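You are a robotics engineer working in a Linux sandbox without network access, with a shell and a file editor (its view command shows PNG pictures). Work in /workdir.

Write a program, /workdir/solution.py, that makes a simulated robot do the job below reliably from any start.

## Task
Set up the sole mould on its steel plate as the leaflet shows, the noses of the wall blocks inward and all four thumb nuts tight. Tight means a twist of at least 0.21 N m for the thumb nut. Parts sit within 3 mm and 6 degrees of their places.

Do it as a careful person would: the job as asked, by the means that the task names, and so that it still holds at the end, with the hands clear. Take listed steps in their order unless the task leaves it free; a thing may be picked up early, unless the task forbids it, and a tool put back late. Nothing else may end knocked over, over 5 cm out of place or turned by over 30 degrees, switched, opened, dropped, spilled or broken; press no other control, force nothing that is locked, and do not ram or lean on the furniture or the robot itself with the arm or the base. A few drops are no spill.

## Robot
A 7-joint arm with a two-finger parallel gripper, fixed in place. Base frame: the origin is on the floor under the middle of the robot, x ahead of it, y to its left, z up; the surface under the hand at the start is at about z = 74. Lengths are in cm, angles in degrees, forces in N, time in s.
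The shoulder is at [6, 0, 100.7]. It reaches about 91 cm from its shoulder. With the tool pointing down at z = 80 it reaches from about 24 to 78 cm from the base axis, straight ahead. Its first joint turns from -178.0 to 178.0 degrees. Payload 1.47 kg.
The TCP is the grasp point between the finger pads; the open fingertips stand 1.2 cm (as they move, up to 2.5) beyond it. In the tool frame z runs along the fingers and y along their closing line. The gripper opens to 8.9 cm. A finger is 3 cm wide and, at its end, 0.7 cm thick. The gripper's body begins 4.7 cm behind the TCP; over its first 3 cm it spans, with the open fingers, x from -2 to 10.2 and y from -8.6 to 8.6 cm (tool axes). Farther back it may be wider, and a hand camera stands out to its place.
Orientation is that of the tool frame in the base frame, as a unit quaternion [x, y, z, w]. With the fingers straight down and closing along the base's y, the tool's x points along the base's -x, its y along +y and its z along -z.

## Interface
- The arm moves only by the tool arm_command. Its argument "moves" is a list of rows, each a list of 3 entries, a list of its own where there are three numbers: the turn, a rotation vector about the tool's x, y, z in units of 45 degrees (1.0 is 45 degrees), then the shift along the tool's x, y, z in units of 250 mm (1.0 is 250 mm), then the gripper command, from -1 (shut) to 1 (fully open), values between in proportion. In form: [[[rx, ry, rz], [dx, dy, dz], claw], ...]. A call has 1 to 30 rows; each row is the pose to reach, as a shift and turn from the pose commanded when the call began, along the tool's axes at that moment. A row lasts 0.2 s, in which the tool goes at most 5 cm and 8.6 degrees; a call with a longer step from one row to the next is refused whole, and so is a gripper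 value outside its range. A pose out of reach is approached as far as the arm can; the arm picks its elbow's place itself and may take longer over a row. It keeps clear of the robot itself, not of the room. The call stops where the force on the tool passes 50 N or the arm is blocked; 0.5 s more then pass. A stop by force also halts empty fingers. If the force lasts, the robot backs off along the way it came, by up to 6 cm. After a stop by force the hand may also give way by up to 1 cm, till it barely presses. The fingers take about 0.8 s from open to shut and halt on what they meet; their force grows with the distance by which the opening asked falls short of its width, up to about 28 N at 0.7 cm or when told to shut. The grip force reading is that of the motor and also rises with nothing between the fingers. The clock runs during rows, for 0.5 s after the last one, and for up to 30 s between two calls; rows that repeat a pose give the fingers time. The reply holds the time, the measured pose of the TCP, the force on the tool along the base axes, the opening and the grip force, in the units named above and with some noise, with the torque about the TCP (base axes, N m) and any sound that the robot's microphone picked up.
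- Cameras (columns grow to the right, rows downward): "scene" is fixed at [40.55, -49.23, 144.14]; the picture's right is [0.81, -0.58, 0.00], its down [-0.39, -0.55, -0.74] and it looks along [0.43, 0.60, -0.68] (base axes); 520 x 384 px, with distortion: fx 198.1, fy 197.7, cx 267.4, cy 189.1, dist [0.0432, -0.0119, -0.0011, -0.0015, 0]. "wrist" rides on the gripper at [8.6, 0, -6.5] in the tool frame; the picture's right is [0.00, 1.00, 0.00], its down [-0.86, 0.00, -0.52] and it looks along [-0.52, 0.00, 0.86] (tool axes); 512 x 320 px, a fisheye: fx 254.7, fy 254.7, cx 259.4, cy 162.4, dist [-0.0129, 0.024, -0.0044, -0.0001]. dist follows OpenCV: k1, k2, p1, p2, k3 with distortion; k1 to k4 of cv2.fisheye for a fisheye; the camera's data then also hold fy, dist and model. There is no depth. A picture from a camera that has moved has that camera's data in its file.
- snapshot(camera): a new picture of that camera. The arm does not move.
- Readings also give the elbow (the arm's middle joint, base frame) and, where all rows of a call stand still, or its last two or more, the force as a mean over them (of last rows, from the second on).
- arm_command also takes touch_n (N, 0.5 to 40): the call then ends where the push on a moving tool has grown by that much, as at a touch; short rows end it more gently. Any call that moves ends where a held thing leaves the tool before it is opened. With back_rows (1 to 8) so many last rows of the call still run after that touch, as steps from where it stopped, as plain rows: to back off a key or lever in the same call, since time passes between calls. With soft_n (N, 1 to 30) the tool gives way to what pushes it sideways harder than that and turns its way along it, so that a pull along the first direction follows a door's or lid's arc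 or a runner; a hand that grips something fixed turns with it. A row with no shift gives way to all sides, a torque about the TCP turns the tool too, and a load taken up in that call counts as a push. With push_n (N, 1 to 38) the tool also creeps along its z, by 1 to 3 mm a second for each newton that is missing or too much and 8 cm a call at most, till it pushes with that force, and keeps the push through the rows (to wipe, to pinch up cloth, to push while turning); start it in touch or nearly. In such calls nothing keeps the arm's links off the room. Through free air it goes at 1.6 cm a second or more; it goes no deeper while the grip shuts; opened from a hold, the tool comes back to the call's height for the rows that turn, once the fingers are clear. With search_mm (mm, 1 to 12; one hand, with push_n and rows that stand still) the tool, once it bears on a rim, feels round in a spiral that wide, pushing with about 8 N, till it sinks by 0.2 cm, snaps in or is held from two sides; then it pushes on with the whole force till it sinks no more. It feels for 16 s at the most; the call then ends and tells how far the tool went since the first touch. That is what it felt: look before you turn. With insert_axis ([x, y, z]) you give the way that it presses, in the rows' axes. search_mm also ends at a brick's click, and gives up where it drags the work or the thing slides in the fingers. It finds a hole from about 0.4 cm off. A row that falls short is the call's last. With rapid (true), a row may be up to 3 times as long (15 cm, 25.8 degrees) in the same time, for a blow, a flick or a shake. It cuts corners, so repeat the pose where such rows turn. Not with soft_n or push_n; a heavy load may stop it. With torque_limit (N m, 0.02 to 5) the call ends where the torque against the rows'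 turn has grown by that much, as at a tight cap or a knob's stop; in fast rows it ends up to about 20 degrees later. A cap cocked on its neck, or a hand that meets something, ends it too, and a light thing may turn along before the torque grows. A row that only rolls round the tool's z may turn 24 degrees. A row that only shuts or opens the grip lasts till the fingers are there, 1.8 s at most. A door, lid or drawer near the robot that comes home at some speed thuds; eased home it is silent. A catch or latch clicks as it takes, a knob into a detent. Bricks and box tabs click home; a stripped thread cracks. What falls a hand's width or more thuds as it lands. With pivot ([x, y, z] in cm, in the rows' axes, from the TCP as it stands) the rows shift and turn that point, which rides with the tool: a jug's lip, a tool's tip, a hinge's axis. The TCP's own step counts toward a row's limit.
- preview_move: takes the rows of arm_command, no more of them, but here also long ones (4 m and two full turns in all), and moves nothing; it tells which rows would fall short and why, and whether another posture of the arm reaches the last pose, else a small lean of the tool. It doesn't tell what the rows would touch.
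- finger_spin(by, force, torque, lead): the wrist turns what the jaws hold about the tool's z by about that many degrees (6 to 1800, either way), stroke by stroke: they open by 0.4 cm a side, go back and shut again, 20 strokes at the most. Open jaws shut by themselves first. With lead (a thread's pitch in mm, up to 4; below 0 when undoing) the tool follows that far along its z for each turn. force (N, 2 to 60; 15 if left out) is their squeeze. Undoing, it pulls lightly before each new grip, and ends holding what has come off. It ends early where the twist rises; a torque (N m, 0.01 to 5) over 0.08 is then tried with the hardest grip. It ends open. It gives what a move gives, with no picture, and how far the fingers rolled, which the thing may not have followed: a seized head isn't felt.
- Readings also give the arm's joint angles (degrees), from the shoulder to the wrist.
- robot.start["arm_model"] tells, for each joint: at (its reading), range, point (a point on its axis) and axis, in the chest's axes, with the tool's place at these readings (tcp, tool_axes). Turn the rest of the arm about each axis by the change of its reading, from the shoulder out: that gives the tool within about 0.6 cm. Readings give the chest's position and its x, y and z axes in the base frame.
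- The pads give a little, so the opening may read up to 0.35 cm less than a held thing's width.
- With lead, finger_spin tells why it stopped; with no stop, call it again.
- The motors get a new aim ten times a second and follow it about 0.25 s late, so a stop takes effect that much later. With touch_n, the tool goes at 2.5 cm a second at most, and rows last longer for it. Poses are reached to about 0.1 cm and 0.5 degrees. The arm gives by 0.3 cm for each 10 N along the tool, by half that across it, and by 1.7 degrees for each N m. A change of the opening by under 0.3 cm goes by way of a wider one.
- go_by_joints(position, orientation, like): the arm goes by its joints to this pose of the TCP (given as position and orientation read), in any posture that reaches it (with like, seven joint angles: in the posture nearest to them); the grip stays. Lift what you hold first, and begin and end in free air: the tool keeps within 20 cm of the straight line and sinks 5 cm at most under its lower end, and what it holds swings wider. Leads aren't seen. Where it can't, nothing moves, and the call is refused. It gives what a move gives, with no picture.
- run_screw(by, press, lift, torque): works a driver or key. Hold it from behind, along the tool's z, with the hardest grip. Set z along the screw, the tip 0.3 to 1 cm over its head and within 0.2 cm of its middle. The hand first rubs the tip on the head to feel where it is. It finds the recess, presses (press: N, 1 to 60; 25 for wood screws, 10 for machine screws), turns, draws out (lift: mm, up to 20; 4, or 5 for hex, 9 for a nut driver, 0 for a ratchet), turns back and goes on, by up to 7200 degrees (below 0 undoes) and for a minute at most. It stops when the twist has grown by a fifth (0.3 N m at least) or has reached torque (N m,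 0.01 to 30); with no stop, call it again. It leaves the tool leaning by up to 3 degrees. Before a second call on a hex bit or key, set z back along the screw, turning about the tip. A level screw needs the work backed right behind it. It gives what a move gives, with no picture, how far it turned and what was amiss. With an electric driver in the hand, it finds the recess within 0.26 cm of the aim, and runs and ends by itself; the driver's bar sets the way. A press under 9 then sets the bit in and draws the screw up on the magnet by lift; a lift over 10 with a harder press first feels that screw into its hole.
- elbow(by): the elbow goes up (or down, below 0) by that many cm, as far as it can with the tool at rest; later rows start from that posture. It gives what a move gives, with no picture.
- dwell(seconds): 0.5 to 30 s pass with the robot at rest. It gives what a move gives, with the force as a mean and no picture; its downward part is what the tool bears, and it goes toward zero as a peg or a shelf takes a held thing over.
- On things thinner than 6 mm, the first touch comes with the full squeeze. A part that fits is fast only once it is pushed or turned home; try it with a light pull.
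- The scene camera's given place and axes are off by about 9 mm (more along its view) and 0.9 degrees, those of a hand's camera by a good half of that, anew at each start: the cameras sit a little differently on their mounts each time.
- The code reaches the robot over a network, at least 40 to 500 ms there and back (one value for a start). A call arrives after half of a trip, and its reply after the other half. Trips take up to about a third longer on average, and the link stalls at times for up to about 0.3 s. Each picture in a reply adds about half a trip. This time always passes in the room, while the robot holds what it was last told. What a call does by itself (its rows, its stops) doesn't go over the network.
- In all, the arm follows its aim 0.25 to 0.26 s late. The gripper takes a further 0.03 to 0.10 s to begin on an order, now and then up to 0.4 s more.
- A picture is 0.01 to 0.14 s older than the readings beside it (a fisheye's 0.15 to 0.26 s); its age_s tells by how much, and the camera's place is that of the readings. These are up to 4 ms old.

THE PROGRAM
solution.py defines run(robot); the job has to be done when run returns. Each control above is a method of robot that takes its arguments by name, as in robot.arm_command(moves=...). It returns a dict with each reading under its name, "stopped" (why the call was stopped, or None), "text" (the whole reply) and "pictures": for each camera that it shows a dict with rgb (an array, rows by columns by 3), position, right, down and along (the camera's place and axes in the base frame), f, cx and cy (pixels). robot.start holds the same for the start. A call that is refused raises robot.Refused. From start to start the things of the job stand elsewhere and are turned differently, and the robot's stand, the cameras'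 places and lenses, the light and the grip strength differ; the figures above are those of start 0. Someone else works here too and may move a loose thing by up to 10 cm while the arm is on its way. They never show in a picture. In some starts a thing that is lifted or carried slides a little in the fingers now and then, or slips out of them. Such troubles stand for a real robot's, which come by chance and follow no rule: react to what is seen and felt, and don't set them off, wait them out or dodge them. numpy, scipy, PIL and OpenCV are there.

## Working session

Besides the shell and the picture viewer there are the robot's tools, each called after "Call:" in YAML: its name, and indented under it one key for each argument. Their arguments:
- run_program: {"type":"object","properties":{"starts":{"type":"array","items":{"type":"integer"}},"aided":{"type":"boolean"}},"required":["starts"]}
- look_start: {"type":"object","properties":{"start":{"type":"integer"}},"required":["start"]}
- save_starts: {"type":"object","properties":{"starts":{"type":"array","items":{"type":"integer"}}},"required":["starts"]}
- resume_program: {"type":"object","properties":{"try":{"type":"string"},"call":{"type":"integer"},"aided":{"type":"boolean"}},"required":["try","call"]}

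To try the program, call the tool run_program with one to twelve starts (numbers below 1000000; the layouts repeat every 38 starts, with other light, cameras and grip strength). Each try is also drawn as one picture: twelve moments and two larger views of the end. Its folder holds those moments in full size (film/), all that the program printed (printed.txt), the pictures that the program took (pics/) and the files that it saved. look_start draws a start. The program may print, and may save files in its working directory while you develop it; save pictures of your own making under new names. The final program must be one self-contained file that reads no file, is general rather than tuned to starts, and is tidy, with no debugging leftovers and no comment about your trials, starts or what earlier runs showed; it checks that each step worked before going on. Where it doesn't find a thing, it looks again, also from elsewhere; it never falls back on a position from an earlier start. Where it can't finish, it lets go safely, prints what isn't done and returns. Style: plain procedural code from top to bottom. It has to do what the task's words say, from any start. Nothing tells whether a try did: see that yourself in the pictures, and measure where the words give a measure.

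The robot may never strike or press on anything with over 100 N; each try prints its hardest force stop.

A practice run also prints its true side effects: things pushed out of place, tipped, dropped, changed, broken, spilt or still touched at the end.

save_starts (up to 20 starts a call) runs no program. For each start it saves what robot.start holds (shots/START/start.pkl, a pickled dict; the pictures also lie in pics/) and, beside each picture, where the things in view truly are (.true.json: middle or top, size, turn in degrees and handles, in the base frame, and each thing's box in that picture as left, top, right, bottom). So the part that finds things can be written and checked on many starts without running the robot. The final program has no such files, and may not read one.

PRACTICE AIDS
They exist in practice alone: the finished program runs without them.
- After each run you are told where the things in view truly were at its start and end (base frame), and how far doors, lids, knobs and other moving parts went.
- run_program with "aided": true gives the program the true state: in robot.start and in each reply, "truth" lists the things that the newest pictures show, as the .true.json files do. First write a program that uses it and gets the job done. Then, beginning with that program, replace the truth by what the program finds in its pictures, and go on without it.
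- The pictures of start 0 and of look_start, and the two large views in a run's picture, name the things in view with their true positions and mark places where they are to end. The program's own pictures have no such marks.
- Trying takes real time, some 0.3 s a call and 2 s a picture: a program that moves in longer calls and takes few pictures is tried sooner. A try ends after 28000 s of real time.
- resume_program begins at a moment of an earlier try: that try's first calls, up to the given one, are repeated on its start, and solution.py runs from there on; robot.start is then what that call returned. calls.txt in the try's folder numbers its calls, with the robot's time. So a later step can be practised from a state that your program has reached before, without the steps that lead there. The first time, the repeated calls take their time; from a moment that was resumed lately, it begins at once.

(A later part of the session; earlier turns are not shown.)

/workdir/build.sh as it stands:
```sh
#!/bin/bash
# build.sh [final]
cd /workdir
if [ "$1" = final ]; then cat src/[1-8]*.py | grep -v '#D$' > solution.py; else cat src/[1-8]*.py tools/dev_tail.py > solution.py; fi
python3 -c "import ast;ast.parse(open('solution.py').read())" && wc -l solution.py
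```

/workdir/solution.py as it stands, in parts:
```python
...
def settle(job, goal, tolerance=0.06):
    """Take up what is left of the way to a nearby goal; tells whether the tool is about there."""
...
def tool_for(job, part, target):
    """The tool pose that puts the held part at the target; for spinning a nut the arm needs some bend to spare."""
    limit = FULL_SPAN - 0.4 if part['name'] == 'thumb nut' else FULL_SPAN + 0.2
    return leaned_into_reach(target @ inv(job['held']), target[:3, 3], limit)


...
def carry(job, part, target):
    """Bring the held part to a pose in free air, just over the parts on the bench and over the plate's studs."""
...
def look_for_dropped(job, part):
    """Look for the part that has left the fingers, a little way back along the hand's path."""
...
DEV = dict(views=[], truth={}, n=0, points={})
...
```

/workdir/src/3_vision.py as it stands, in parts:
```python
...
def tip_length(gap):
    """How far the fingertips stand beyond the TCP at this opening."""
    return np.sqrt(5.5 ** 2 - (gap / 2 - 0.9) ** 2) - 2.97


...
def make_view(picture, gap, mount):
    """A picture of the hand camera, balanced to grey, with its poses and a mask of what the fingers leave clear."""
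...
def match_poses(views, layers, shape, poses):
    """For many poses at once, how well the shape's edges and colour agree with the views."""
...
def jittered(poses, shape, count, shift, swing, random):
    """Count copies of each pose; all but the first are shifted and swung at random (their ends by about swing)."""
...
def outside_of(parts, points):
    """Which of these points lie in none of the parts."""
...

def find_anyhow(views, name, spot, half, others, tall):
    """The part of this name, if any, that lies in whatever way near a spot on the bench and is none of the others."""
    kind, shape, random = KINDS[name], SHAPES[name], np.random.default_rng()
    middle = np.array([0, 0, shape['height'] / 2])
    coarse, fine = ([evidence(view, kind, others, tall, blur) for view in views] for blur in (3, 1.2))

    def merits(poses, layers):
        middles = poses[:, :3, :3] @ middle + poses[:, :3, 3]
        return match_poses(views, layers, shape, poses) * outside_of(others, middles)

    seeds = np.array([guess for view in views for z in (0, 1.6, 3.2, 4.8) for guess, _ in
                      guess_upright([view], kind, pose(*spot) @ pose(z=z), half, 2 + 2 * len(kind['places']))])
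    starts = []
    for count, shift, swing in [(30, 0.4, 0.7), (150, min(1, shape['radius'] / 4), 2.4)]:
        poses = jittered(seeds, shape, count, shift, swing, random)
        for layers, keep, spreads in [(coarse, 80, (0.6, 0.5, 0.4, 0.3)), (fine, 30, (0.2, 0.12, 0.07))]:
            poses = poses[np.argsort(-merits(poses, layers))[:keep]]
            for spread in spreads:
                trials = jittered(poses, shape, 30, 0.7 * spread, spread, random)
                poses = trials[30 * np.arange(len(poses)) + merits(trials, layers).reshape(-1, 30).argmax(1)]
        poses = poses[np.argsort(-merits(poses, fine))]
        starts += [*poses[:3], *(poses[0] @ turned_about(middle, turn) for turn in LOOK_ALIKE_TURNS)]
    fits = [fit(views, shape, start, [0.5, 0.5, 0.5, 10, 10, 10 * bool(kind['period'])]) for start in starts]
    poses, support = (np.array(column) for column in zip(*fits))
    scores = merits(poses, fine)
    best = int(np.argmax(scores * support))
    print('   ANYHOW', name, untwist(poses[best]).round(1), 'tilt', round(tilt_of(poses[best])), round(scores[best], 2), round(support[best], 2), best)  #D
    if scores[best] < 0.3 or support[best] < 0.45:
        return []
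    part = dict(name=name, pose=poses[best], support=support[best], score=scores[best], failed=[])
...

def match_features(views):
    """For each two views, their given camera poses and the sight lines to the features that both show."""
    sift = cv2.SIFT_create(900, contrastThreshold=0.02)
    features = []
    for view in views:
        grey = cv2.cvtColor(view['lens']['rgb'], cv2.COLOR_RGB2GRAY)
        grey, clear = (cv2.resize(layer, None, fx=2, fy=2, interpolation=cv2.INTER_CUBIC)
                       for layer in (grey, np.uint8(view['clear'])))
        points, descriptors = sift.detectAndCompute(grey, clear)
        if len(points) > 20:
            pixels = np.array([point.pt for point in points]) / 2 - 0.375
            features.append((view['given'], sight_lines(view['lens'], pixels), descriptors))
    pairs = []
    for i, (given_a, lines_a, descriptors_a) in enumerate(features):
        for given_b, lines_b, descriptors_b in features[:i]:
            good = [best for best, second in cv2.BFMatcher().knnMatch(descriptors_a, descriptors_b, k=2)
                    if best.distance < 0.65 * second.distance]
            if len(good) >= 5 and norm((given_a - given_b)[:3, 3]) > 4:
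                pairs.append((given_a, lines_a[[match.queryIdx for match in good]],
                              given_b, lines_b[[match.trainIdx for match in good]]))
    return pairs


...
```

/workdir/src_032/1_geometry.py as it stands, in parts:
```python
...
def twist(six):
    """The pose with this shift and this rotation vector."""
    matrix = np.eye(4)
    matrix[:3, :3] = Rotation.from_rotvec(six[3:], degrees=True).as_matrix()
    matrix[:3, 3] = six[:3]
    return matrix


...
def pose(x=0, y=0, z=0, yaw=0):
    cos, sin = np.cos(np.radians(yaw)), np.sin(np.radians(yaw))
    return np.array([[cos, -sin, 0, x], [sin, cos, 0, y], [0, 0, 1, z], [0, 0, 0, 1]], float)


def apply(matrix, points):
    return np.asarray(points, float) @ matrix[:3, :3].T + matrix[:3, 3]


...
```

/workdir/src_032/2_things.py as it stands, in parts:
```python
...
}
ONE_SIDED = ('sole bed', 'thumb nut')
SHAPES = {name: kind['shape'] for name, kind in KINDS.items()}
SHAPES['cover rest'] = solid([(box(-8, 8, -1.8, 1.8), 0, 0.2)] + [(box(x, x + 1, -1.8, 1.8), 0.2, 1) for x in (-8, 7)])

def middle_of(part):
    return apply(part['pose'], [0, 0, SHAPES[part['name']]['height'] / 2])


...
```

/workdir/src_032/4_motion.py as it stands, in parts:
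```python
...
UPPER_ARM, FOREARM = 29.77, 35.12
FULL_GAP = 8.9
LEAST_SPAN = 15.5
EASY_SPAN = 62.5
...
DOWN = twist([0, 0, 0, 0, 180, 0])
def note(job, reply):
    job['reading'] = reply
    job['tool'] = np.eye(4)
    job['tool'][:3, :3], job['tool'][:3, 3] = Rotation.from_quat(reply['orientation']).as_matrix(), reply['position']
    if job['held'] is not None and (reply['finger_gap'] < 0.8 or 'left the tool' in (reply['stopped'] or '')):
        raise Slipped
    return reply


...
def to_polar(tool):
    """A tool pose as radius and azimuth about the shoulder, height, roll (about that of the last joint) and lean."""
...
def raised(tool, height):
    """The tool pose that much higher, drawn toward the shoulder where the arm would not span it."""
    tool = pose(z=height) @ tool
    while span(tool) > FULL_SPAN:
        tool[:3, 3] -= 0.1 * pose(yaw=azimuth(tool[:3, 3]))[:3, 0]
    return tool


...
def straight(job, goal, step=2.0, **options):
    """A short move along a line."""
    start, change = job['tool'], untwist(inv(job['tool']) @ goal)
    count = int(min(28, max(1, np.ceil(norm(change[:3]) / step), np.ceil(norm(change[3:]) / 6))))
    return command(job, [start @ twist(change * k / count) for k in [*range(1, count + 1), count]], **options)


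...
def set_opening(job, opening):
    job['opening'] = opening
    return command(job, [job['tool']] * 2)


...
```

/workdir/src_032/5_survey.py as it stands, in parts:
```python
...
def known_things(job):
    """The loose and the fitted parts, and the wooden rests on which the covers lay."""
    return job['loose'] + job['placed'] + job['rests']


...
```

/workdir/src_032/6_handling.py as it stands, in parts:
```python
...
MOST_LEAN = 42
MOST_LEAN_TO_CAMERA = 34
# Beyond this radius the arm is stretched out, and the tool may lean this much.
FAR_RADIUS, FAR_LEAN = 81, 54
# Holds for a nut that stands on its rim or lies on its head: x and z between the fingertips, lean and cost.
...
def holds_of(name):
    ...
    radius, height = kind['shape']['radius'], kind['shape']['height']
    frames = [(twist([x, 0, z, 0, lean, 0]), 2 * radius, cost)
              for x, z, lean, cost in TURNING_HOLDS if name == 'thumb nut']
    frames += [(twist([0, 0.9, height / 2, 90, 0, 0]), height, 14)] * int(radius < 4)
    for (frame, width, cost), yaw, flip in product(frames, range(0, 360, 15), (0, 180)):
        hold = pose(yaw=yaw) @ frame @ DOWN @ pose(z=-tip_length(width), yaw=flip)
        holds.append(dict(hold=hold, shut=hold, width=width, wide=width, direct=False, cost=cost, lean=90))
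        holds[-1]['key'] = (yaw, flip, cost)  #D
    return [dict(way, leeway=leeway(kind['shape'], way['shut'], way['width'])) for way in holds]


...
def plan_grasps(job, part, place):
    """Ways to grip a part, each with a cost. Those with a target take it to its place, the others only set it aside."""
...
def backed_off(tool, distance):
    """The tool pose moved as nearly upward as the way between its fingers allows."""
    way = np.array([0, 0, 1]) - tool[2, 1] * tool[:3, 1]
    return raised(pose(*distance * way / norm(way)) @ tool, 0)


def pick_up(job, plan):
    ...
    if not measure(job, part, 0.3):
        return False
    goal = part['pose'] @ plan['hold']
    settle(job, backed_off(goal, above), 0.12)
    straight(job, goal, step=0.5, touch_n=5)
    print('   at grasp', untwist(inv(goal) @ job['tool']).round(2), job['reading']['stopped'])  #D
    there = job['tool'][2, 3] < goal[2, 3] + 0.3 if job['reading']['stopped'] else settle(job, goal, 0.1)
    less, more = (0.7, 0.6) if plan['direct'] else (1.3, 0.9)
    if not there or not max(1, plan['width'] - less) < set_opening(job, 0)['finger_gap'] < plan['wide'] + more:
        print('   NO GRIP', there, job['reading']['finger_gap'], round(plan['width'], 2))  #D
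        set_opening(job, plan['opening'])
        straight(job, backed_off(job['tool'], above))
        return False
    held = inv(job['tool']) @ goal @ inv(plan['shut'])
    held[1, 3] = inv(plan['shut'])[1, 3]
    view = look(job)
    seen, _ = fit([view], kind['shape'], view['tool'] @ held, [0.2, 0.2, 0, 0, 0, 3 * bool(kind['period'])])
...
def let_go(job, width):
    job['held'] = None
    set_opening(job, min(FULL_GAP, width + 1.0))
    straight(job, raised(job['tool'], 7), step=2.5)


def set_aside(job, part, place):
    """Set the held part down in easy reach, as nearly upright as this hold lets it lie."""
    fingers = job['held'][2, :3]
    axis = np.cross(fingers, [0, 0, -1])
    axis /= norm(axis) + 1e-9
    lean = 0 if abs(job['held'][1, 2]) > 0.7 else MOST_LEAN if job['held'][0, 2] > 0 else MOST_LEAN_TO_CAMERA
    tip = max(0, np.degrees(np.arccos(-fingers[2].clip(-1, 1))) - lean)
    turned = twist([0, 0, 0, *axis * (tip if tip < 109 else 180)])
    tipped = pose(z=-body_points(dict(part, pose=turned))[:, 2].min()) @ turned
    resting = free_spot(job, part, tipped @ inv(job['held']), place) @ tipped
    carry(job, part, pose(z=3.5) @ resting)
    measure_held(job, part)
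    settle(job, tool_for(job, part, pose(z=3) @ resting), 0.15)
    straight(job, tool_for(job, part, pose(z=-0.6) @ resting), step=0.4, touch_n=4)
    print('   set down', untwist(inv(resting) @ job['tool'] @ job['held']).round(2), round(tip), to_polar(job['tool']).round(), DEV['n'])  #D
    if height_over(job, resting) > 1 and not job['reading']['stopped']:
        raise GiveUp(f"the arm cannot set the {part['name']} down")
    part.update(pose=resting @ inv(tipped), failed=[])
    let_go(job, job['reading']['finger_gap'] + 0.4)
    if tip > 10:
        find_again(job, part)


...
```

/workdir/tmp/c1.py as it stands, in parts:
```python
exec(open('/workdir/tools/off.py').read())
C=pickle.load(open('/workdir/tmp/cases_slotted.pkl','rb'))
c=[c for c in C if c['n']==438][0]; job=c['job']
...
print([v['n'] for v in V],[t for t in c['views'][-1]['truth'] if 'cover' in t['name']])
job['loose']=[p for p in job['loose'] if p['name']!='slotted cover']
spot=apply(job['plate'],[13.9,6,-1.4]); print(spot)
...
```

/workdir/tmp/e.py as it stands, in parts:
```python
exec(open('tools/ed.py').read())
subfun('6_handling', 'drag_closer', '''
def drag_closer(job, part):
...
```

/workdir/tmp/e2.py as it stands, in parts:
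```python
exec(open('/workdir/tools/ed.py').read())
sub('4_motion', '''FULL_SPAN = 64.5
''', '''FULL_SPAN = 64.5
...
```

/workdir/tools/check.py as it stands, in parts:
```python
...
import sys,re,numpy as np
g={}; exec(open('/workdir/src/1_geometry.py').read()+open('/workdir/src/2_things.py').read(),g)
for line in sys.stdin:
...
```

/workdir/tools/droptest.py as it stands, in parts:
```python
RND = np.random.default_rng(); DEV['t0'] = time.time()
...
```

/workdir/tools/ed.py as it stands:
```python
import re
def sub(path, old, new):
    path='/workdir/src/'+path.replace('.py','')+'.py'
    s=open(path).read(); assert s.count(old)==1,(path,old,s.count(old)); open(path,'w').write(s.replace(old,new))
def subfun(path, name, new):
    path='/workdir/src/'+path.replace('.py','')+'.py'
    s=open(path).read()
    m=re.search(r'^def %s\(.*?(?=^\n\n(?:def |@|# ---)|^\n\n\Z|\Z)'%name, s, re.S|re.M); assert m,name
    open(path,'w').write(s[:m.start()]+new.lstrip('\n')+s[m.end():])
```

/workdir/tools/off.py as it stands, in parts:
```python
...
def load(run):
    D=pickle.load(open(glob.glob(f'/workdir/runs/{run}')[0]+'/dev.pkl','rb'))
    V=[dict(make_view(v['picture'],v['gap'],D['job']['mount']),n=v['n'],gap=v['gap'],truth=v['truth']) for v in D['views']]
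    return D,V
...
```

```bash
cd /workdir; cat > tmp/c2.py <<'E'
exec(open('/workdir/tools/off.py').read())
cv2.setNumThreads(1)
import io,contextlib
src=open('/workdir/src/3_vision.py').read()
old=src[src.index('def find_anyhow'):src.index('def match_features')]
new=old.replace("""        poses = jittered(seeds, shape, count, shift, swing, random)
""","""        poses = jittered(seeds, shape, count, shift, swing, random)
        ranks = np.argsort(-merits(poses, coarse).reshape(-1, count))[:, :each]
        poses = poses[(count * np.arange(len(seeds))[:, None] + ranks).ravel()]
""").replace("count, shift, swing in [(30, 0.4, 0.7), (150, min(1, shape['radius'] / 4), 2.4)]","count, shift, swing, each in PASSES(min(1, shape['radius'] / 4))")
exec(new)
VAR={'old':lambda s:[(30,.4,.7,30),(150,s,2.4,80)],'a':lambda s:[(30,.4,.7,1),(150,s,2.4,80)],'b':lambda s:[(30,.4,.7,30),(150,s,2.4,1)],'c':lambda s:[(30,.4,.7,2),(150,s,2.4,2)]}
C=pickle.load(open('/workdir/tmp/cases_slotted.pkl','rb'))
c=[c for c in C if c['n']==438][0]; job=c['job']
V=[dict(make_view(v['picture'],v['gap'],job['mount']),n=v['n']) for v in c['views']]
job['loose']=[p for p in job['loose'] if p['name']!='slotted cover']
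spot=apply(job['plate'],[13.9,6,-1.4])
_g=guess_upright; cache_={}
def guess_upright(views,kind,frame,half,count):
    k=(views[0]['n'],frame[2,3])
    if k not in cache_: cache_[k]=_g(views,kind,frame,half,count)
    return cache_[k]
for var in sys.argv[1:]:
    PASSES=VAR[var]; out=[]
    for k in range(6):
        with contextlib.redirect_stdout(io.StringIO()): f=find_anyhow(V[:3],'slotted cover',spot,(16,16),known_things(job),job['tall'])
        out.append((round(float(norm(middle_of(f[0])-[55.4,-15.2,79.6])),1),round(float(f[0]['support']),2)) if f else None)
    print(var,out)
E
export OMP_NUM_THREADS=1 OPENBLAS_NUM_THREADS=1; python3 tmp/c2.py a b & python3 tmp/c2.py c; wait
```

```text
c [(21.7, 0.65), (0.2, 0.82), (9.2, 0.52), (0.1, 0.88), (0.1, 0.88), None]
a [(0.1, 0.88), (0.1, 0.88), (1.7, 0.62), (0.1, 0.86), (0.1, 0.88), (23.2, 0.65)]
b [None, (0.0, 0.88), (0.1, 0.86), None, (8.1, 0.54), (8.9, 0.52)]
```

```bash
cd /workdir; grep -l 'cases.pkl' tmp/*.py | head; python3 - <<'E'
import pickle
C=pickle.load(open('/workdir/tmp/cases.pkl','rb'))
for c in C: print(c[0],c[1],c[2],len(c[3]),list(c[3][0].keys()),[ (t['centre'],t.get('tilt')) for t in c[3][-1]['truth'] if t['name']==c[2]])
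E
sed -i "s/^VAR={/VAR={'d':lambda s:[(30,.4,.7,1),(150,s,2.4,1)],/" tmp/c2.py
python3 - <<'E'
s=open('/workdir/tmp/c2.py').read()
s=s[:s.index("C=pickle")]+'''
_g=guess_upright; cache_={}
def guess_upright(views,kind,frame,half,count):
    k=(views[0]['n'],frame[2,3])
    if k not in cache_: cache_[k]=_g(views,kind,frame,half,count)
    return cache_[k]
rnd=np.random.default_rng(1)
for nm in sys.argv[1:]:
  C=pickle.load(open('/workdir/tmp/cases_%s.pkl'%nm,'rb')); last=np.zeros(3)
  for c in C:
    job=dict(c['job']); name=c['name']
    if c['mid'][2]<75.5 and c['n']!=438 or norm(c['mid']-last)<1 or any(v['gap']<8.5 for v in c['views']): continue
    last=c['mid']; cache_.clear()
    V=[dict(make_view(v['picture'],v['gap'],job['mount']),n=v['n']) for v in c['views'][:3]]
    job['loose']=[p for p in job['loose'] if p['name']!=name]
    true=min((t['centre'] for t in c['views'][-1]['truth'] if t['name']==name),key=lambda t:norm(t-c['mid']))
    spot=np.r_[true[:2]+rnd.uniform(-5,5,2),74]; out=[]
    for var in ('old','a','d'):
        PASSES=VAR[var]
        with contextlib.redirect_stdout(io.StringIO()): f=find_anyhow(V,name,spot,(16,16),known_things(job),job['tall'])
        out.append((round(float(norm(middle_of(f[0])-true)),1),round(float(f[0]['support']),2)) if f else None)
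    print(name[:4],c['run'][-2:],c['n'],c['tilt'],out,flush=True)
  del C
'''
open('/workdir/tmp/c3.py','w').write(s)
E
export OMP_NUM_THREADS=1 OPENBLAS_NUM_THREADS=1; python3 tmp/c3.py sole slotted > tmp/o1.txt & python3 tmp/c3.py toe heel arch > tmp/o2.txt; wait; cat tmp/o1.txt tmp/o2.txt
```

```text
tmp/t33.py
tmp/v2.py
021_start44 867 thumb nut 6 ['n', 'picture', 'gap', 'mount', 'joints', 'truth', 'held'] [([11.4, 38.6, 74.7], 0), ([30.9, 30.7, 75.3], 90), ([68.0, 13.6, 74.7], 0)]
021_start47 324 slotted cover 6 ['n', 'picture', 'gap', 'mount', 'joints', 'truth', 'held'] [([51.4, -10.7, 79.6], 45), ([56.1, 14.6, 75.4], 0)]
021_start47 579 slotted cover 3 ['n', 'picture', 'gap', 'mount', 'joints', 'truth', 'held'] [([62.2, -8.4, 77.9], 20), ([55.1, -2.2, 78.6], 0)]
021_start53 390 toe pad 6 ['n', 'picture', 'gap', 'mount', 'joints', 'truth', 'held'] [([60.7, 31.7, 79.1], 45)]
021_start53 772 arch pad 6 ['n', 'picture', 'gap', 'mount', 'joints', 'truth', 'held'] [([39.6, 53.8, 75.4], 90)]
021_start53 827 heel pad 6 ['n', 'picture', 'gap', 'mount', 'joints', 'truth', 'held'] [([55.0, 28.7, 79.7], 48)]
021_start53 848 sole bed 6 ['n', 'picture', 'gap', 'mount', 'joints', 'truth', 'held'] [([43.9, 29.0, 78.2], 157)]
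021_start55 428 thumb nut 6 ['n', 'picture', 'gap', 'mount', 'joints', 'truth', 'held'] [([46.4, 15.5, 74.7], 0), ([63.5, 9.0, 74.7], 0), ([53.2, -59.0, 75.3], 90)]
021_start52 545 thumb nut 6 ['n', 'picture', 'gap', 'mount', 'joints', 'truth', 'held'] [([53.1, 12.5, 77.6], 156), ([37.6, 36.2, 74.7], 0), ([36.5, -5.1, 74.7], 0)]
sole 21 69 13 [(0.0, 0.85), (0.0, 0.85), (0.0, 0.85)]
sole 21 119 25 [(0.1, 0.82), (0.1, 0.82), (0.1, 0.82)]
sole 21 170 12 [(0.1, 0.81), (0.1, 0.81), (0.1, 0.81)]
sole 21 217 8 [(0.1, 0.84), (0.1, 0.84), (0.1, 0.84)]
sole 21 287 12 [(0.1, 0.83), (0.1, 0.83), (0.1, 0.83)]
sole 21 339 16 [(0.1, 0.83), (0.1, 0.83), (0.1, 0.82)]
sole 21 390 48 [(0.1, 0.82), (0.1, 0.82), (0.1, 0.82)]
sole 21 416 34 [(0.1, 0.83), (0.1, 0.83), (0.1, 0.83)]
sole 21 460 14 [(0.1, 0.87), (0.1, 0.87), (0.1, 0.87)]
sole 21 527 25 [(0.1, 0.89), (0.1, 0.89), (0.1, 0.89)]
sole 21 578 32 [(0.1, 0.83), (0.1, 0.83), (0.1, 0.83)]
sole 21 705 0 [(0.1, 0.9), (0.1, 0.9), (0.1, 0.9)]
sole 21 732 31 [(0.0, 0.81), (0.0, 0.81), (0.0, 0.81)]
sole 26 71 15 [(0.0, 0.92), (0.0, 0.92), (0.0, 0.92)]
sole 26 140 9 [(0.1, 0.91), (0.1, 0.91), (0.1, 0.91)]
sole 26 192 19 [(0.1, 0.85), (0.1, 0.85), (0.1, 0.85)]
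sole 26 244 25 [(0.1, 0.78), (0.1, 0.78), (0.1, 0.78)]
sole 26 311 0 [(0.0, 0.88), (0.0, 0.88), (0.0, 0.88)]
sole 26 340 41 [(0.0, 0.87), (0.0, 0.87), (0.0, 0.86)]
sole 26 390 4 [(0.0, 0.77), (0.0, 0.77), (0.0, 0.77)]
sole 26 436 3 [(0.1, 0.84), (0.1, 0.84), (0.1, 0.84)]
sole 26 497 18 [(0.1, 0.87), (0.1, 0.87), (0.1, 0.87)]
sole 26 555 60 [(0.1, 0.87), (0.1, 0.87), (0.1, 0.86)]
slot 28 309 0 [(0.1, 0.85), (0.1, 0.85), (0.1, 0.85)]
slot 28 335 0 [(0.1, 0.97), (0.1, 0.97), (0.1, 0.97)]
slot 28 361 0 [(0.1, 0.92), (0.1, 0.92), (0.1, 0.92)]
slot 28 438 75 [(0.1, 0.88), (0.1, 0.88), (1.8, 0.59)]
slot 28 528 4 [(0.1, 0.92), (0.1, 0.92), (0.1, 0.92)]
slot 28 575 0 [(10.7, 0.9), (10.7, 0.9), (10.7, 0.9)]
slot 28 604 0 [(0.1, 0.96), (0.1, 0.96), (0.1, 0.96)]
slot 28 650 2 [(0.1, 0.73), (0.1, 0.73), (0.1, 0.73)]
slot 28 868 1 [(0.1, 0.8), (0.1, 0.8), (0.1, 0.8)]
toe  23 433 36 [(0.1, 0.77), (0.1, 0.77), (0.1, 0.77)]
toe  23 487 30 [(0.1, 0.81), (0.1, 0.81), (0.1, 0.8)]
toe  23 571 12 [(0.2, 0.82), (0.2, 0.81), (0.2, 0.81)]
toe  23 607 12 [(0.1, 0.74), (0.1, 0.74), (0.1, 0.74)]
toe  23 677 22 [(0.2, 0.75), (0.2, 0.74), (0.2, 0.75)]
toe  23 728 47 [(0.2, 0.72), (0.2, 0.73), (0.2, 0.72)]
toe  23 782 22 [(0.1, 0.8), (0.1, 0.79), (0.1, 0.8)]
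toe  23 850 17 [(0.3, 0.77), (0.3, 0.77), (0.3, 0.77)]
toe  23 904 50 [(0.3, 0.62), (0.3, 0.62), (0.3, 0.63)]
toe  23 952 21 [(0.2, 0.74), (0.2, 0.73), (0.2, 0.74)]
toe  23 1021 14 [(0.2, 0.68), (0.2, 0.69), (0.2, 0.68)]
toe  23 1068 38 [(0.2, 0.69), (0.2, 0.69), (0.2, 0.69)]
toe  23 1118 0 [(0.2, 0.76), (0.2, 0.77), (0.2, 0.76)]
toe  25 124 2 [(0.1, 0.78), (0.1, 0.78), (0.1, 0.78)]
toe  25 179 4 [(0.1, 0.83), (0.1, 0.83), (0.1, 0.83)]
toe  25 228 3 [(0.1, 0.72), (0.1, 0.72), (0.1, 0.73)]
toe  25 300 26 [(0.1, 0.82), (0.1, 0.82), (0.1, 0.82)]
toe  25 351 4 [(0.1, 0.77), (0.1, 0.77), (0.1, 0.77)]
toe  25 402 49 [(0.1, 0.64), (0.1, 0.64), (0.1, 0.65)]
toe  25 470 32 [(0.1, 0.77), (0.1, 0.77), (0.1, 0.77)]
toe  25 519 25 [(0.0, 0.68), (0.0, 0.68), (0.0, 0.68)]
toe  25 572 12 [(0.2, 0.8), (0.2, 0.81), (0.2, 0.81)]
toe  25 642 23 [(0.1, 0.75), (0.1, 0.76), (0.1, 0.76)]
toe  25 692 30 [(0.2, 0.8), (0.2, 0.8), (0.2, 0.8)]
toe  25 742 25 [(0.1, 0.8), (0.1, 0.8), (0.1, 0.8)]
heel 23 91 37 [(0.1, 0.72), (0.1, 0.72), (0.1, 0.72)]
heel 23 143 11 [(0.0, 0.79), (0.0, 0.79), (0.0, 0.79)]
heel 23 193 2 [(0.0, 0.83), (0.0, 0.83), (0.0, 0.83)]
heel 25 839 1 [(0.1, 0.87), (0.1, 0.88), (0.1, 0.88)]
heel 25 884 24 [(0.1, 0.75), (0.1, 0.75), (0.1, 0.75)]
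heel 25 933 24 [(0.1, 0.81), (0.1, 0.81), (0.1, 0.81)]
heel 25 1044 89 [(0.1, 0.56), (0.1, 0.56), (0.1, 0.56)]
heel 25 1105 1 [(0.1, 0.85), (0.1, 0.85), (0.1, 0.85)]
arch 23 268 1 [(0.1, 0.9), (0.1, 0.9), (0.1, 0.9)]
arch 23 301 23 [(0.1, 0.93), (0.2, 0.95), (0.2, 0.94)]
arch 23 352 83 [(0.2, 0.67), (0.2, 0.61), (0.2, 0.61)]
```

```bash
cd /workdir; python3 - <<'E'
exec(open('tools/ed.py').read())
sub('3_vision', """    for count, shift, swing in [(30, 0.4, 0.7), (150, min(1, shape['radius'] / 4), 2.4)]:
        poses = jittered(seeds, shape, count, shift, swing, random)
""", """    for count, shift, swing, each in [(30, 0.4, 0.7, 1), (30, 0.4, 0.7, 30), (150, min(1, shape['radius'] / 4), 2.4, 80)]:
        poses = best_of(jittered(seeds, shape, count, shift, swing, random), coarse, count, each)
""".replace("shape['radius'] / 4), 2.4, 80)]:","shape['radius'] / 4), 2.4, 80)]:").replace("[(30, 0.4, 0.7, 1), (30, 0.4, 0.7, 30), (150,","[(30, 0.4, 0.7, 1), (30, 0.4, 0.7, 30),\n                                      (150,"))
sub('3_vision', """            poses = poses[np.argsort(-merits(poses, layers))[:keep]]
            for spread in spreads:
                trials = jittered(poses, shape, 30, 0.7 * spread, spread, random)
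                poses = trials[30 * np.arange(len(poses)) + merits(trials, layers).reshape(-1, 30).argmax(1)]
        poses = poses[np.argsort(-merits(poses, fine))]
        starts += [*poses[:3], *(poses[0]""", """            poses = best_of(poses, layers, len(poses), keep)
            for spread in spreads:
                poses = best_of(jittered(poses, shape, 30, 0.7 * spread, spread, random), layers, 30, 1)
        poses = best_of(poses, fine, len(poses), 3)
        starts += [*poses, *(poses[0]""")
sub('3_vision', """        return match_poses(views, layers, shape, poses) * outside_of(others, middles)
""", """        return match_poses(views, layers, shape, poses) * outside_of(others, middles) * (middles[:, 2] > spot[2])

    def best_of(poses, layers, group, keep):
        \"\"\"The best few of each group of so many poses.\"\"\"
        ranks = np.argsort(-merits(poses, layers).reshape(-1, group))[:, :keep]
        return poses[(np.arange(0, len(poses), group)[:, None] + ranks).ravel()]
""")
sub('2_things', """ONE_SIDED = ('sole bed', 'thumb nut')
""", """ONE_SIDED = ('sole bed', 'thumb nut')
FLAT = ('sole bed', 'slotted cover')
""")
sub('6_handling', """MOST_LEAN_TO_CAMERA = 34
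""", """MOST_LEAN_TO_CAMERA = 34
MOST_LEAN_SIDEWAYS = 32
""")
sub('6_handling', """    return [dict(way, leeway=""", """    # A flat part that leans steeply is pinched by its raised edge.
    for grip, side, skew, flip in product(kind['grips'] * (name in FLAT), (0, 180), (0, 15, 30), (0, 180)):
        edge = pose(*grip[:2], height / 2, side) @ pose(y=-0.38 * kind['shape']['extent'][1])
        shut, hold = (edge @ twist([0, 0, 0, angle, 0, 0]) @ DOWN @ pose(z=1 - tip_length(height), yaw=flip)
                      for angle in (90, 90 - skew))
        holds.append(dict(hold=hold, shut=shut, width=height, wide=height + skew / 25, direct=False,
                          cost=7 + skew / 10 + 0.5 * abs(grip[0]), lean=90))
        holds[-1]['key'] = ('pinch', grip, side, skew, flip)  #D
    return [dict(way, leeway=""")
sub('6_handling', """    lean = 0 if abs(job['held'][1, 2]) > 0.7 else MOST_LEAN if job['held'][0, 2] > 0 else MOST_LEAN_TO_CAMERA
""", """    if abs(job['held'][1, 2]) > 0.7:
        lean = MOST_LEAN_SIDEWAYS if part['name'] in FLAT else 0
    else:
        lean = MOST_LEAN if job['held'][0, 2] > 0 else MOST_LEAN_TO_CAMERA
""")
sub('6_handling', """    straight(job, raised(job['tool'], 7), step=2.5)
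""", """    straight(job, backed_off(job['tool'], 7), step=2.5)
""")
sub('6_handling', """max(1, plan['width'] - less)""", """max(EMPTY_GAP, plan['width'] - less)""")
sub('6_handling', """    if not there or not max(EMPTY_GAP, plan['width'] - less) < set_opening(job, 0)['finger_gap'] < plan['wide'] + more:
""", """    if not (there and max(EMPTY_GAP, plan['width'] - less) < set_opening(job, 0)['finger_gap'] < plan['wide'] + more):
""")
sub('4_motion', """reply['finger_gap'] < 0.8 or""", """reply['finger_gap'] < EMPTY_GAP or""")
sub('4_motion', """FULL_GAP = 8.9
""", """EMPTY_GAP, FULL_GAP = 0.4, 8.9
""")
E
grep -h 'NO GRIP True' runs/0[23]*/log.txt | awk '{print $4}' | sort -n | tr '\n' ' '; echo
cat > tmp/p1.py <<'E'
exec(open('/workdir/tools/off.py').read())
import io,contextlib
for nm in ('sole','slotted'):
  C=pickle.load(open('/workdir/tmp/cases_%s.pkl'%nm,'rb'))
  for c in C:
    if c['tilt']<30 or c['n'] in(600,622): continue
    job=dict(c['job'],reading=dict(finger_gap=1.3)); name=c['name']
    V=[dict(make_view(v['picture'],v['gap'],job['mount']),n=v['n']) for v in c['views'][3:]]
    job['loose']=[p for p in job['loose'] if p['name']!=name]
    true=min((t['centre'] for t in c['views'][-1]['truth'] if t['name']==name),key=lambda t:norm(t-c['mid']))
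    f=find_anyhow(V,name,np.r_[true[:2],74],(3,3),known_things(job),job['tall'])[0]
    P=sorted(plan_grasps(job,f,job['plate']),key=lambda p:p['cost'])
    for p in P[:2]+[p for p in P if p['key'][0]!='pinch'][:1]+[p for p in P if p['key'][0]=='pinch'][:1]: print(c['n'],p['key'],round(p['cost'],1),round(p['opening'],1),to_polar(p['lying']@p['hold']).round())
E
python3 tmp/p1.py
```

```text
0.0 0.0 0.0 0.0 0.0 0.0 0.0 0.0 0.0 0.0 0.0 0.0 0.0 0.0 0.0 0.0 0.0 0.0 0.0 0.0 0.0 0.0 0.01 0.01 0.01 0.01 0.01 0.02 0.02 0.02 1.55 2.15 
   ANYHOW sole bed [  55.8   -6.8   78.5    8.6  -70.3 -157.5] tilt 48 0.6 0.83 7
390 ('pinch', (1, 0, 0), 180, 30, 180) 24.5 4.3 [ 49.  -9.  82. -18.  12.   2.]
390 ('pinch', (-2.7, 0, 0), 180, 30, 180) 25.4 4.3 [ 53.  -8.  82. -17.  12.   1.]
390 ((1, 0, 0), 0, -24, 0, -18) 26.4 8.9 [ 49.  -6.  81.  13. -43.  12.]
390 ('pinch', (1, 0, 0), 180, 30, 180) 24.5 4.3 [ 49.  -9.  82. -18.  12.   2.]
   ANYHOW sole bed [ 54.8  -6.4  79.8  -8.8 163.8 -49.2] tilt 34 0.65 0.87 20
416 ((-2.7, 0, 0), 0, 0, 0, 0) 17.5 7.0 [ 52.  -6.  81. -12. -31. -14.]
416 ((-2.7, 0, 0), 0, 0, 0, 0) 18.7 7.0 [ 51.  -6.  81. -12. -32. -14.]
416 ((-2.7, 0, 0), 0, 0, 0, 0) 17.5 7.0 [ 52.  -6.  81. -12. -31. -14.]
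416 ('pinch', (1, 0, 0), 180, 30, 180) 26.9 4.3 [ 49. -11.  81. -20.  27.   3.]
   ANYHOW sole bed [ 55.  -32.2  77.  148.4   3.4   3.2] tilt 32 0.58 0.73 6
578 ('pinch', (-2.7, 0, 0), 0, 30, 180) 28.1 4.3 [ 58. -37.  79. -40.  23.  17.]
578 ('pinch', (-2.7, 0, 0), 0, 30, 0) 28.9 4.3 [ 58. -37.  79. 140.  23.  17.]
578 ((-2.7, 0, 0), 180, -6, 0, 0) 39.8 6.2 [ 56. -34.  79. -35. -28. -15.]
578 ('pinch', (-2.7, 0, 0), 0, 30, 180) 28.1 4.3 [ 58. -37.  79. -40.  23.  17.]
   ANYHOW sole bed [ 55.1 -32.9  75.9 -31.4  -2.6   2.6] tilt 31 0.59 0.8 15
601 ('pinch', (-2.7, 0, 0), 0, 30, 180) 28.1 4.3 [ 58. -37.  79. -41.  23.  17.]
601 ('pinch', (-2.7, 0, 0), 0, 30, 0) 28.9 4.3 [ 58. -37.  79. 139.  23.  17.]
601 ((-2.7, 0, 0), 180, -6, 0, 0) 40.0 6.2 [ 56. -34.  79. -35. -28. -15.]
601 ('pinch', (-2.7, 0, 0), 0, 30, 180) 28.1 4.3 [ 58. -37.  79. -41.  23.  17.]
   ANYHOW sole bed [ 55.1 -32.1  77.1 152.9   4.3   3.8] tilt 27 0.58 0.65 20
625 ('pinch', (-2.7, 0, 0), 0, 30, 180) 28.8 4.3 [ 58. -37.  78. -41.  26.  20.]
625 ('pinch', (-2.7, 0, 0), 0, 30, 0) 29.5 4.3 [ 58. -37.  78. 139.  26.  20.]
625 ((-2.7, 0, 0), 180, -6, 0, 0) 35.2 6.2 [ 56. -34.  79. -36. -24. -13.]
625 ('pinch', (-2.7, 0, 0), 0, 30, 180) 28.8 4.3 [ 58. -37.  78. -41.  26.  20.]
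   ANYHOW sole bed [ 56.8   0.1  77.2  25.5 -21.2 -70.9] tilt 31 0.6 0.81 15
732 ((-2.7, 0, 0), 0, 36, 0, 18) 28.2 7.9 [  49.    2.   80. -133.   36.   -7.]
732 ((-2.7, 0, 0), 0, 42, 0, 18) 28.6 7.9 [  49.    2.   80. -135.   40.   -2.]
732 ((-2.7, 0, 0), 0, 36, 0, 18) 28.2 7.9 [  49.    2.   80. -133.   36.   -7.]
732 ('pinch', (1, 0, 0), 180, 30, 0) 32.6 4.3 [ 53.  -0.  81.  74. -10.  27.]
   ANYHOW sole bed [ 57.2  -0.1  78.   41.3 -32.3 -64.1] tilt 50 0.63 0.84 14
759 ('pinch', (1, 0, 0), 180, 30, 0) 24.4 4.3 [52. -1. 81. 70. -6.  9.]
759 ('pinch', (1, 0, 0), 180, 30, 180) 24.6 4.3 [  52.   -1.   81. -110.   -6.    9.]
759 ('pinch', (1, 0, 0), 180, 30, 0) 24.4 4.3 [52. -1. 81. 70. -6.  9.]
   ANYHOW sole bed [  41.4   49.4   78.8 -139.1   -4.5   -1.7] tilt 41 0.58 0.87 20
340 ('pinch', (1, 0, 0), 180, 30, 0) 25.8 4.3 [ 63.  55.  81.  53. -14.  14.]
340 ('pinch', (1, 0, 0), 180, 30, 180) 26.3 4.3 [  63.   55.   81. -127.  -14.   14.]
340 ((-2.7, 0, 0), 180, -24, 0, 18) 29.6 8.3 [ 58.  56.  80.  26.  36. -11.]
340 ('pinch', (1, 0, 0), 180, 30, 0) 25.8 4.3 [ 63.  55.  81.  53. -14.  14.]
   ANYHOW sole bed [49.6 28.4 77.9 59.1 18.2 50.6] tilt 60 0.65 0.81 16
555 ('pinch', (1, 0, 0), 180, 30, 0) 22.7 4.3 [ 52.  34.  81. -17.   2.  -9.]
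555 ('pinch', (-2.7, 0, 0), 180, 30, 0) 23.5 4.3 [ 49.  32.  81. -18.   2.  -9.]
555 ('pinch', (1, 0, 0), 180, 30, 0) 22.7 4.3 [ 52.  34.  81. -17.   2.  -9.]
   ANYHOW slotted cover [  55.6  -15.3   79.3   29.3  -40.1 -102. ] tilt 43 0.62 0.95 10
438 ('pinch', (4, 0, 0), 180, 30, 0) 27.0 3.8 [ 53. -21.  82.  86.  -1.  17.]
438 ('pinch', (4, 0, 0), 180, 30, 180) 27.1 3.8 [ 53. -21.  82. -94.  -1.  17.]
438 ('pinch', (4, 0, 0), 180, 30, 0) 27.0 3.8 [ 53. -21.  82.  86.  -1.  17.]
```

```bash
cd /workdir; ./build.sh; cat tools/droptest.py >> solution.py; cat > tools/leandrop.py <<'E'
def drop(job, part, target):
    side = RND.choice([-1, 1]); sole = part['name'] == 'sole bed'
    post = pose(RND.choice([-8.8, 8.8]), 7 * side, 5.4, RND.uniform(-14, 14) if RND.random() < 0.75 or not sole else RND.uniform(0, 360))
    mid = job['plate'] @ post @ pose(-np.sign(post[0, 3]) * RND.uniform(0, 7), -side * (RND.uniform(2.0, 2.9) if sole else RND.uniform(1.0, 1.6)))
    mid = min((mid, mid @ pose(yaw=180)), key=lambda m: abs(to_polar(m @ inv(job['held']))[3]))
    carry(job, part, pose(z=1) @ mid); settle(job, tool_for(job, part, mid), 0.15)
    held, job['held'] = job['held'], None
    set_opening(job, min(FULL_GAP, job['reading']['finger_gap'] + 2))
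    job['held'] = held
    print('INJECT', part['name'], DEV['n'], 'real', round(time.time() - DEV['t0']))
    part['pose'] = mid
    look_for_dropped(job, part)
    raise Again
DEV.update(limit=1600)
CONFIG = [dict(y=42.2, first=0, drops=8, names=['sole bed']), dict(y=-1.0, first=0, drops=8, names=['sole bed']),
          dict(y=-16.0, first=10, drops=8, names=['slotted cover']), dict(y=30.8, first=10, drops=8, names=['slotted cover']),
          dict(y=-6.0, first=0, drops=8, names=['sole bed'])]
E
cat tools/leandrop.py >> solution.py; rm runs/036_*/dev.pkl
```

```text
1567 solution.py
```

Call:
run_program:
  starts: [26,21,23,25,28]
  aided: true

```text
start 26: the program ran to its end; ended at 1532 s after 698 calls; force stops 0; side effects: none; picture: runs/037_start26/film.png
truly, at the start (base frame, cm): mould plate middle [47.9, 42.2, 77.1], turned -40.0 degrees; sole bed middle [35.5, 24.8, 74.6], turned 133.0 degrees; arch pad middle [2.1, 53.2, 74.7], turned -161.0 degrees; heel pad middle [23.3, 75.7, 75.4], turned -36.0 degrees; toe pad middle [69.2, -5.6, 75.4], turned -119.0 degrees; red wall block middle [77.9, 14.4, 75.4], turned 163.0 degrees; blue wall block middle [57.7, 3.5, 75.4], turned -48.0 degrees; green wall block middle [51.0, 15.9, 75.4], turned -92.0 degrees; slotted cover middle [68.9, 22.0, 75.4], turned 53.0 degrees; red wall block middle [12.8, 51.3, 75.4], turned -173.0 degrees; blue wall block middle [15.0, 62.4, 75.4], turned -50.0 degrees; green wall block middle [7.1, 66.0, 75.4], turned 141.0 degrees; slotted cover middle [28.3, 53.5, 75.4], turned 44.0 degrees; thumb nut middle [21.8, 38.6, 74.7], turned -170.0 degrees; thumb nut middle [24.6, 57.8, 74.7], turned 49.0 degrees; thumb nut middle [72.0, 7.0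, 74.7], turned -12.0 degrees
truly, at the end (base frame, cm): mould plate middle [47.9, 42.2, 77.1], turned -40.0 degrees; sole bed middle [56.1, 41.2, 78.6], turned -30.0 degrees; arch pad middle [2.1, 53.2, 74.7], turned -161.0 degrees; heel pad middle [23.3, 75.7, 75.4], turned -36.0 degrees; toe pad middle [69.2, -5.6, 75.4], turned -119.0 degrees; red wall block middle [77.9, 14.4, 75.4], turned 163.0 degrees; blue wall block middle [57.7, 3.5, 75.4], turned -48.0 degrees; green wall block middle [51.0, 15.9, 75.4], turned -92.0 degrees; slotted cover middle [68.9, 22.0, 75.4], turned 53.0 degrees; red wall block middle [12.8, 51.3, 75.4], turned -173.0 degrees; blue wall block middle [15.0, 62.4, 75.4], turned -50.0 degrees; green wall block middle [7.1, 66.0, 75.4], turned 141.0 degrees; slotted cover middle [28.3, 53.5, 75.4], turned 44.0 degrees; thumb nut middle [21.8, 38.6, 74.7], turned -170.0 degrees; thumb nut middle [24.6, 57.8, 74.7], turned 49.0 degrees; thumb nut middle [72.0, 7.0, 74.7], turned -12.0 degrees
end
real 1637 s, cpu 528 s, 698 calls

start 21: the program ran to its end; ended at 1486 s after 623 calls; force stops 0; side effects: none; picture: runs/037_start21/film.png
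truly, at the start (base frame, cm): mould plate middle [52.7, -1.0, 77.1], turned 106.0 degrees; sole bed middle [29.2, -2.7, 74.6], turned 92.0 degrees; arch pad middle [30.3, 12.7, 74.7], turned 62.0 degrees; heel pad middle [57.9, 36.6, 75.4], turned -57.0 degrees; toe pad middle [61.3, -38.6, 75.4], turned 10.0 degrees; red wall block middle [39.8, -28.5, 75.4], turned 173.0 degrees; blue wall block middle [45.6, -38.0, 75.4], turned 175.0 degrees; green wall block middle [29.7, -40.4, 75.4], turned -102.0 degrees; slotted cover middle [56.0, -25.8, 75.4], turned 12.0 degrees; red wall block middle [28.3, 32.0, 75.4], turned -93.0 degrees; blue wall block middle [45.9, 43.1, 75.4], turned -103.0 degrees; green wall block middle [35.7, 37.2, 75.4], turned 91.0 degrees; slotted cover middle [47.6, 25.9, 75.4], turned -1.0 degrees; thumb nut middle [48.0, 35.1, 74.7], turned 53.0 degrees; thumb nut middle [35.0, 46.7, 74.7], turned 130.0 degrees; thumb nut middle [39.2, -42.9, 74.7], turned -50.0 degrees
truly, at the end (base frame, cm): mould plate middle [52.7, -1.0, 77.1], turned 106.0 degrees; sole bed middle [44.5, 17.4, 77.2], turned -102.0 degrees; arch pad middle [30.3, 12.7, 74.7], turned 62.0 degrees; heel pad middle [57.9, 36.6, 75.4], turned -57.0 degrees; red wall block middle [39.8, -28.5, 75.4], turned 173.0 degrees; blue wall block middle [45.6, -38.0, 75.4], turned 175.0 degrees; green wall block middle [29.7, -40.4, 75.4], turned -102.0 degrees; slotted cover middle [56.0, -25.8, 75.4], turned 12.0 degrees; red wall block middle [28.3, 32.0, 75.4], turned -93.0 degrees; blue wall block middle [45.9, 43.1, 75.4], turned -103.0 degrees; green wall block middle [35.7, 37.2, 75.4], turned 91.0 degrees; slotted cover middle [48.1, 25.9, 75.4], turned -1.0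 degrees; thumb nut middle [48.0, 35.1, 74.7], turned 53.0 degrees; thumb nut middle [35.0, 46.7, 74.7], turned 130.0 degrees; thumb nut middle [39.2, -42.9, 74.7], turned -50.0 degrees; thumb nut middle [42.2, -51.5, 74.7], turned -148.0 degrees
end
real 1599 s, cpu 554 s, 623 calls

start 23: the program ran to its end; ended at 1494 s after 787 calls; force stops 0; side effects: none; picture: runs/037_start23/film.png
truly, at the start (base frame, cm): mould plate middle [50.3, -16.0, 77.1], turned -95.0 degrees; sole bed middle [33.2, -16.0, 74.6], turned 91.0 degrees; arch pad middle [28.4, 14.1, 74.7], turned -83.0 degrees; heel pad middle [51.2, 22.0, 75.4], turned -21.0 degrees; toe pad middle [61.4, -52.2, 75.4], turned 52.0 degrees; red wall block middle [41.5, -50.1, 75.4], turned 180.0 degrees; blue wall block middle [42.5, -60.1, 75.4], turned 36.0 degrees; green wall block middle [33.6, -54.4, 75.4], turned -53.0 degrees; slotted cover middle [48.5, -38.9, 75.4], turned -11.0 degrees; red wall block middle [65.3, 9.3, 75.4], turned 131.0 degrees; blue wall block middle [35.1, 30.4, 75.4], turned -61.0 degrees; green wall block middle [62.1, 17.6, 75.4], turned -58.0 degrees; slotted cover middle [46.8, 9.6, 75.4], turned -15.0 degrees; thumb nut middle [33.9, 20.8, 74.7], turned -144.0 degrees; thumb nut middle [34.7, -1.3, 74.7], turned -108.0 degrees; thumb nut middle [25.4, -11.2, 74.7], turned 99.0 degrees
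truly, at the end (base frame, cm): mould plate middle [50.3, -16.0, 77.1], turned -95.0 degrees; sole bed middle [50.2, -15.9, 76.0], turned -95.0 degrees; arch pad middle [50.3, -14.2, 76.6], turned 85.0 degrees; heel pad middle [51.1, -4.2, 76.8], turned -96.0 degrees; toe pad middle [49.3, -27.6, 76.8], turned -95.0 degrees; red wall block middle [44.6, -10.9, 76.8], turned 85.0 degrees; blue wall block middle [56.4, -16.5, 76.8], turned -95.0 degrees; green wall block middle [56.4, -21.1, 76.8], turned -93.0 degrees; slotted cover middle [53.9, -53.2, 74.4], turned -15.0 degrees; red wall block middle [56.8, -11.9, 76.8], turned -95.0 degrees; blue wall block middle [44.2, -15.4, 76.8], turned 85.0 degrees; green wall block middle [43.4, -20.0, 76.8], turned 84.0 degrees; slotted cover middle [45.2, -7.1, 79.6], turned 77.0 degrees; thumb nut middle [33.9, 20.8, 74.7], turned -144.0 degrees; thumb nut middle [34.7, -1.3, 74.7], turned -108.0 degrees; thumb nut middle [25.4, -11.2, 74.7], turned 99.0 degrees
end
real 1565 s, cpu 358 s, 787 calls

start 25: the program ran to its end; ended at 1711 s after 794 calls; force stops 0; side effects: none; picture: runs/037_start25/film.png
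truly, at the start (base frame, cm): mould plate middle [46.4, 30.8, 77.1], turned -45.0 degrees; sole bed middle [39.1, 13.7, 74.6], turned -36.0 degrees; arch pad middle [16.3, 45.2, 74.7], turned -75.0 degrees; heel pad middle [25.4, 65.3, 75.4], turned 157.0 degrees; toe pad middle [80.2, 11.2, 75.4], turned 76.0 degrees; red wall block middle [56.6, -2.9, 75.4], turned 22.0 degrees; blue wall block middle [59.8, -11.3, 75.4], turned -7.0 degrees; green wall block middle [67.7, -7.4, 75.4], turned 95.0 degrees; slotted cover middle [67.3, 14.2, 75.4], turned 40.0 degrees; red wall block middle [6.9, 63.7, 75.4], turned 179.0 degrees; blue wall block middle [21.5, 54.5, 75.4], turned 33.0 degrees; green wall block middle [10.3, 53.5, 75.4], turned 166.0 degrees; slotted cover middle [33.1, 50.6, 75.4], turned 56.0 degrees; thumb nut middle [33.4, 60.9, 74.7], turned 134.0 degrees; thumb nut middle [21.3, 39.3, 74.7], turned 44.0 degrees; thumb nut middle [64.4, 33.4, 74.7], turned -159.0 degrees
truly, at the end (base frame, cm): mould plate middle [46.4, 30.8, 77.1], turned -45.0 degrees; sole bed middle [46.4, 30.8, 76.0], turned -45.0 degrees; arch pad middle [45.1, 31.9, 76.6], turned 135.0 degrees; heel pad middle [38.0, 39.2, 76.8], turned -44.0 degrees; toe pad middle [54.6, 22.5, 76.8], turned -46.0 degrees; red wall block middle [47.5, 38.3, 76.8], turned -45.0 degrees; blue wall block middle [42.1, 26.6, 76.8], turned 135.0 degrees; green wall block middle [54.2, 32.2, 76.8], turned -45.0 degrees; slotted cover middle [44.0, 24.4, 78.6], turned 148.0 degrees; red wall block middle [38.8, 29.7, 76.8], turned 135.0 degrees; blue wall block middle [50.7, 35.1, 76.8], turned -45.0 degrees; green wall block middle [45.0, 22.9, 76.8], turned 135.0 degrees; slotted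 cover middle [46.3, 39.0, 78.6], turned -30.0 degrees; thumb nut middle [33.4, 60.9, 74.7], turned 134.0 degrees; thumb nut middle [21.3, 39.3, 74.7], turned 44.0 degrees; thumb nut middle [64.4, 33.4, 74.7], turned -159.0 degrees
end
real 1702 s, cpu 339 s, 794 calls

start 28: the program ran to its end; ended at 2104 s after 761 calls; force stops 0; side effects: none; picture: runs/037_start28/film.png
truly, at the start (base frame, cm): mould plate middle [50.4, -6.0, 77.1], turned -92.0 degrees; sole bed middle [30.9, 3.1, 74.6], turned 86.0 degrees; arch pad middle [32.6, 21.9, 74.7], turned -137.0 degrees; heel pad middle [57.1, 36.6, 75.4], turned -134.0 degrees; toe pad middle [63.9, -49.3, 75.4], turned 112.0 degrees; red wall block middle [38.8, -43.6, 75.4], turned -87.0 degrees; blue wall block middle [50.8, -40.0, 75.4], turned -178.0 degrees; green wall block middle [48.5, -48.5, 75.4], turned 179.0 degrees; slotted cover middle [57.1, -29.7, 75.4], turned 2.0 degrees; red wall block middle [46.9, 30.3, 75.4], turned 2.0 degrees; blue wall block middle [37.5, 33.3, 75.4], turned -174.0 degrees; green wall block middle [29.3, 31.2, 75.4], turned -99.0 degrees; slotted cover middle [50.2, 18.8, 75.4], turned -10.0 degrees; thumb nut middle [37.3, 45.1, 74.7], turned 51.0 degrees; thumb nut middle [25.5, 21.9, 74.7], turned 57.0 degrees; thumb nut middle [37.8, -36.6, 74.7], turned -28.0 degrees
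truly, at the end (base frame, cm): mould plate middle [50.4, -6.0, 77.1], turned -92.0 degrees; sole bed middle [37.0, -32.9, 75.6], turned -47.0 degrees; arch pad middle [32.6, 21.9, 74.7], turned -137.0 degrees; heel pad middle [57.1, 36.6, 75.4], turned -134.0 degrees; toe pad middle [63.9, -49.3, 75.4], turned 112.0 degrees; red wall block middle [38.8, -43.7, 75.4], turned -87.0 degrees; blue wall block middle [50.8, -40.0, 75.4], turned -178.0 degrees; green wall block middle [48.5, -48.5, 75.4], turned 179.0 degrees; slotted cover middle [57.2, -29.7, 75.4], turned 2.0 degrees; red wall block middle [46.9, 30.3, 75.4], turned 2.0 degrees; blue wall block middle [37.5, 33.3, 75.4], turned -174.0 degrees; green wall block middle [29.3, 31.2, 75.4], turned -99.0 degrees; slotted cover middle [50.2, 20.6, 75.4], turned -12.0 degrees; thumb nut middle [37.3, 45.1, 74.7], turned 51.0 degrees; thumb nut middle [25.5, 21.9, 74.7], turned 57.0 degrees; thumb nut middle [37.2, -26.7, 74.7], turned -173.0 degrees
end
real 2046 s, cpu 693 s, 761 calls
```

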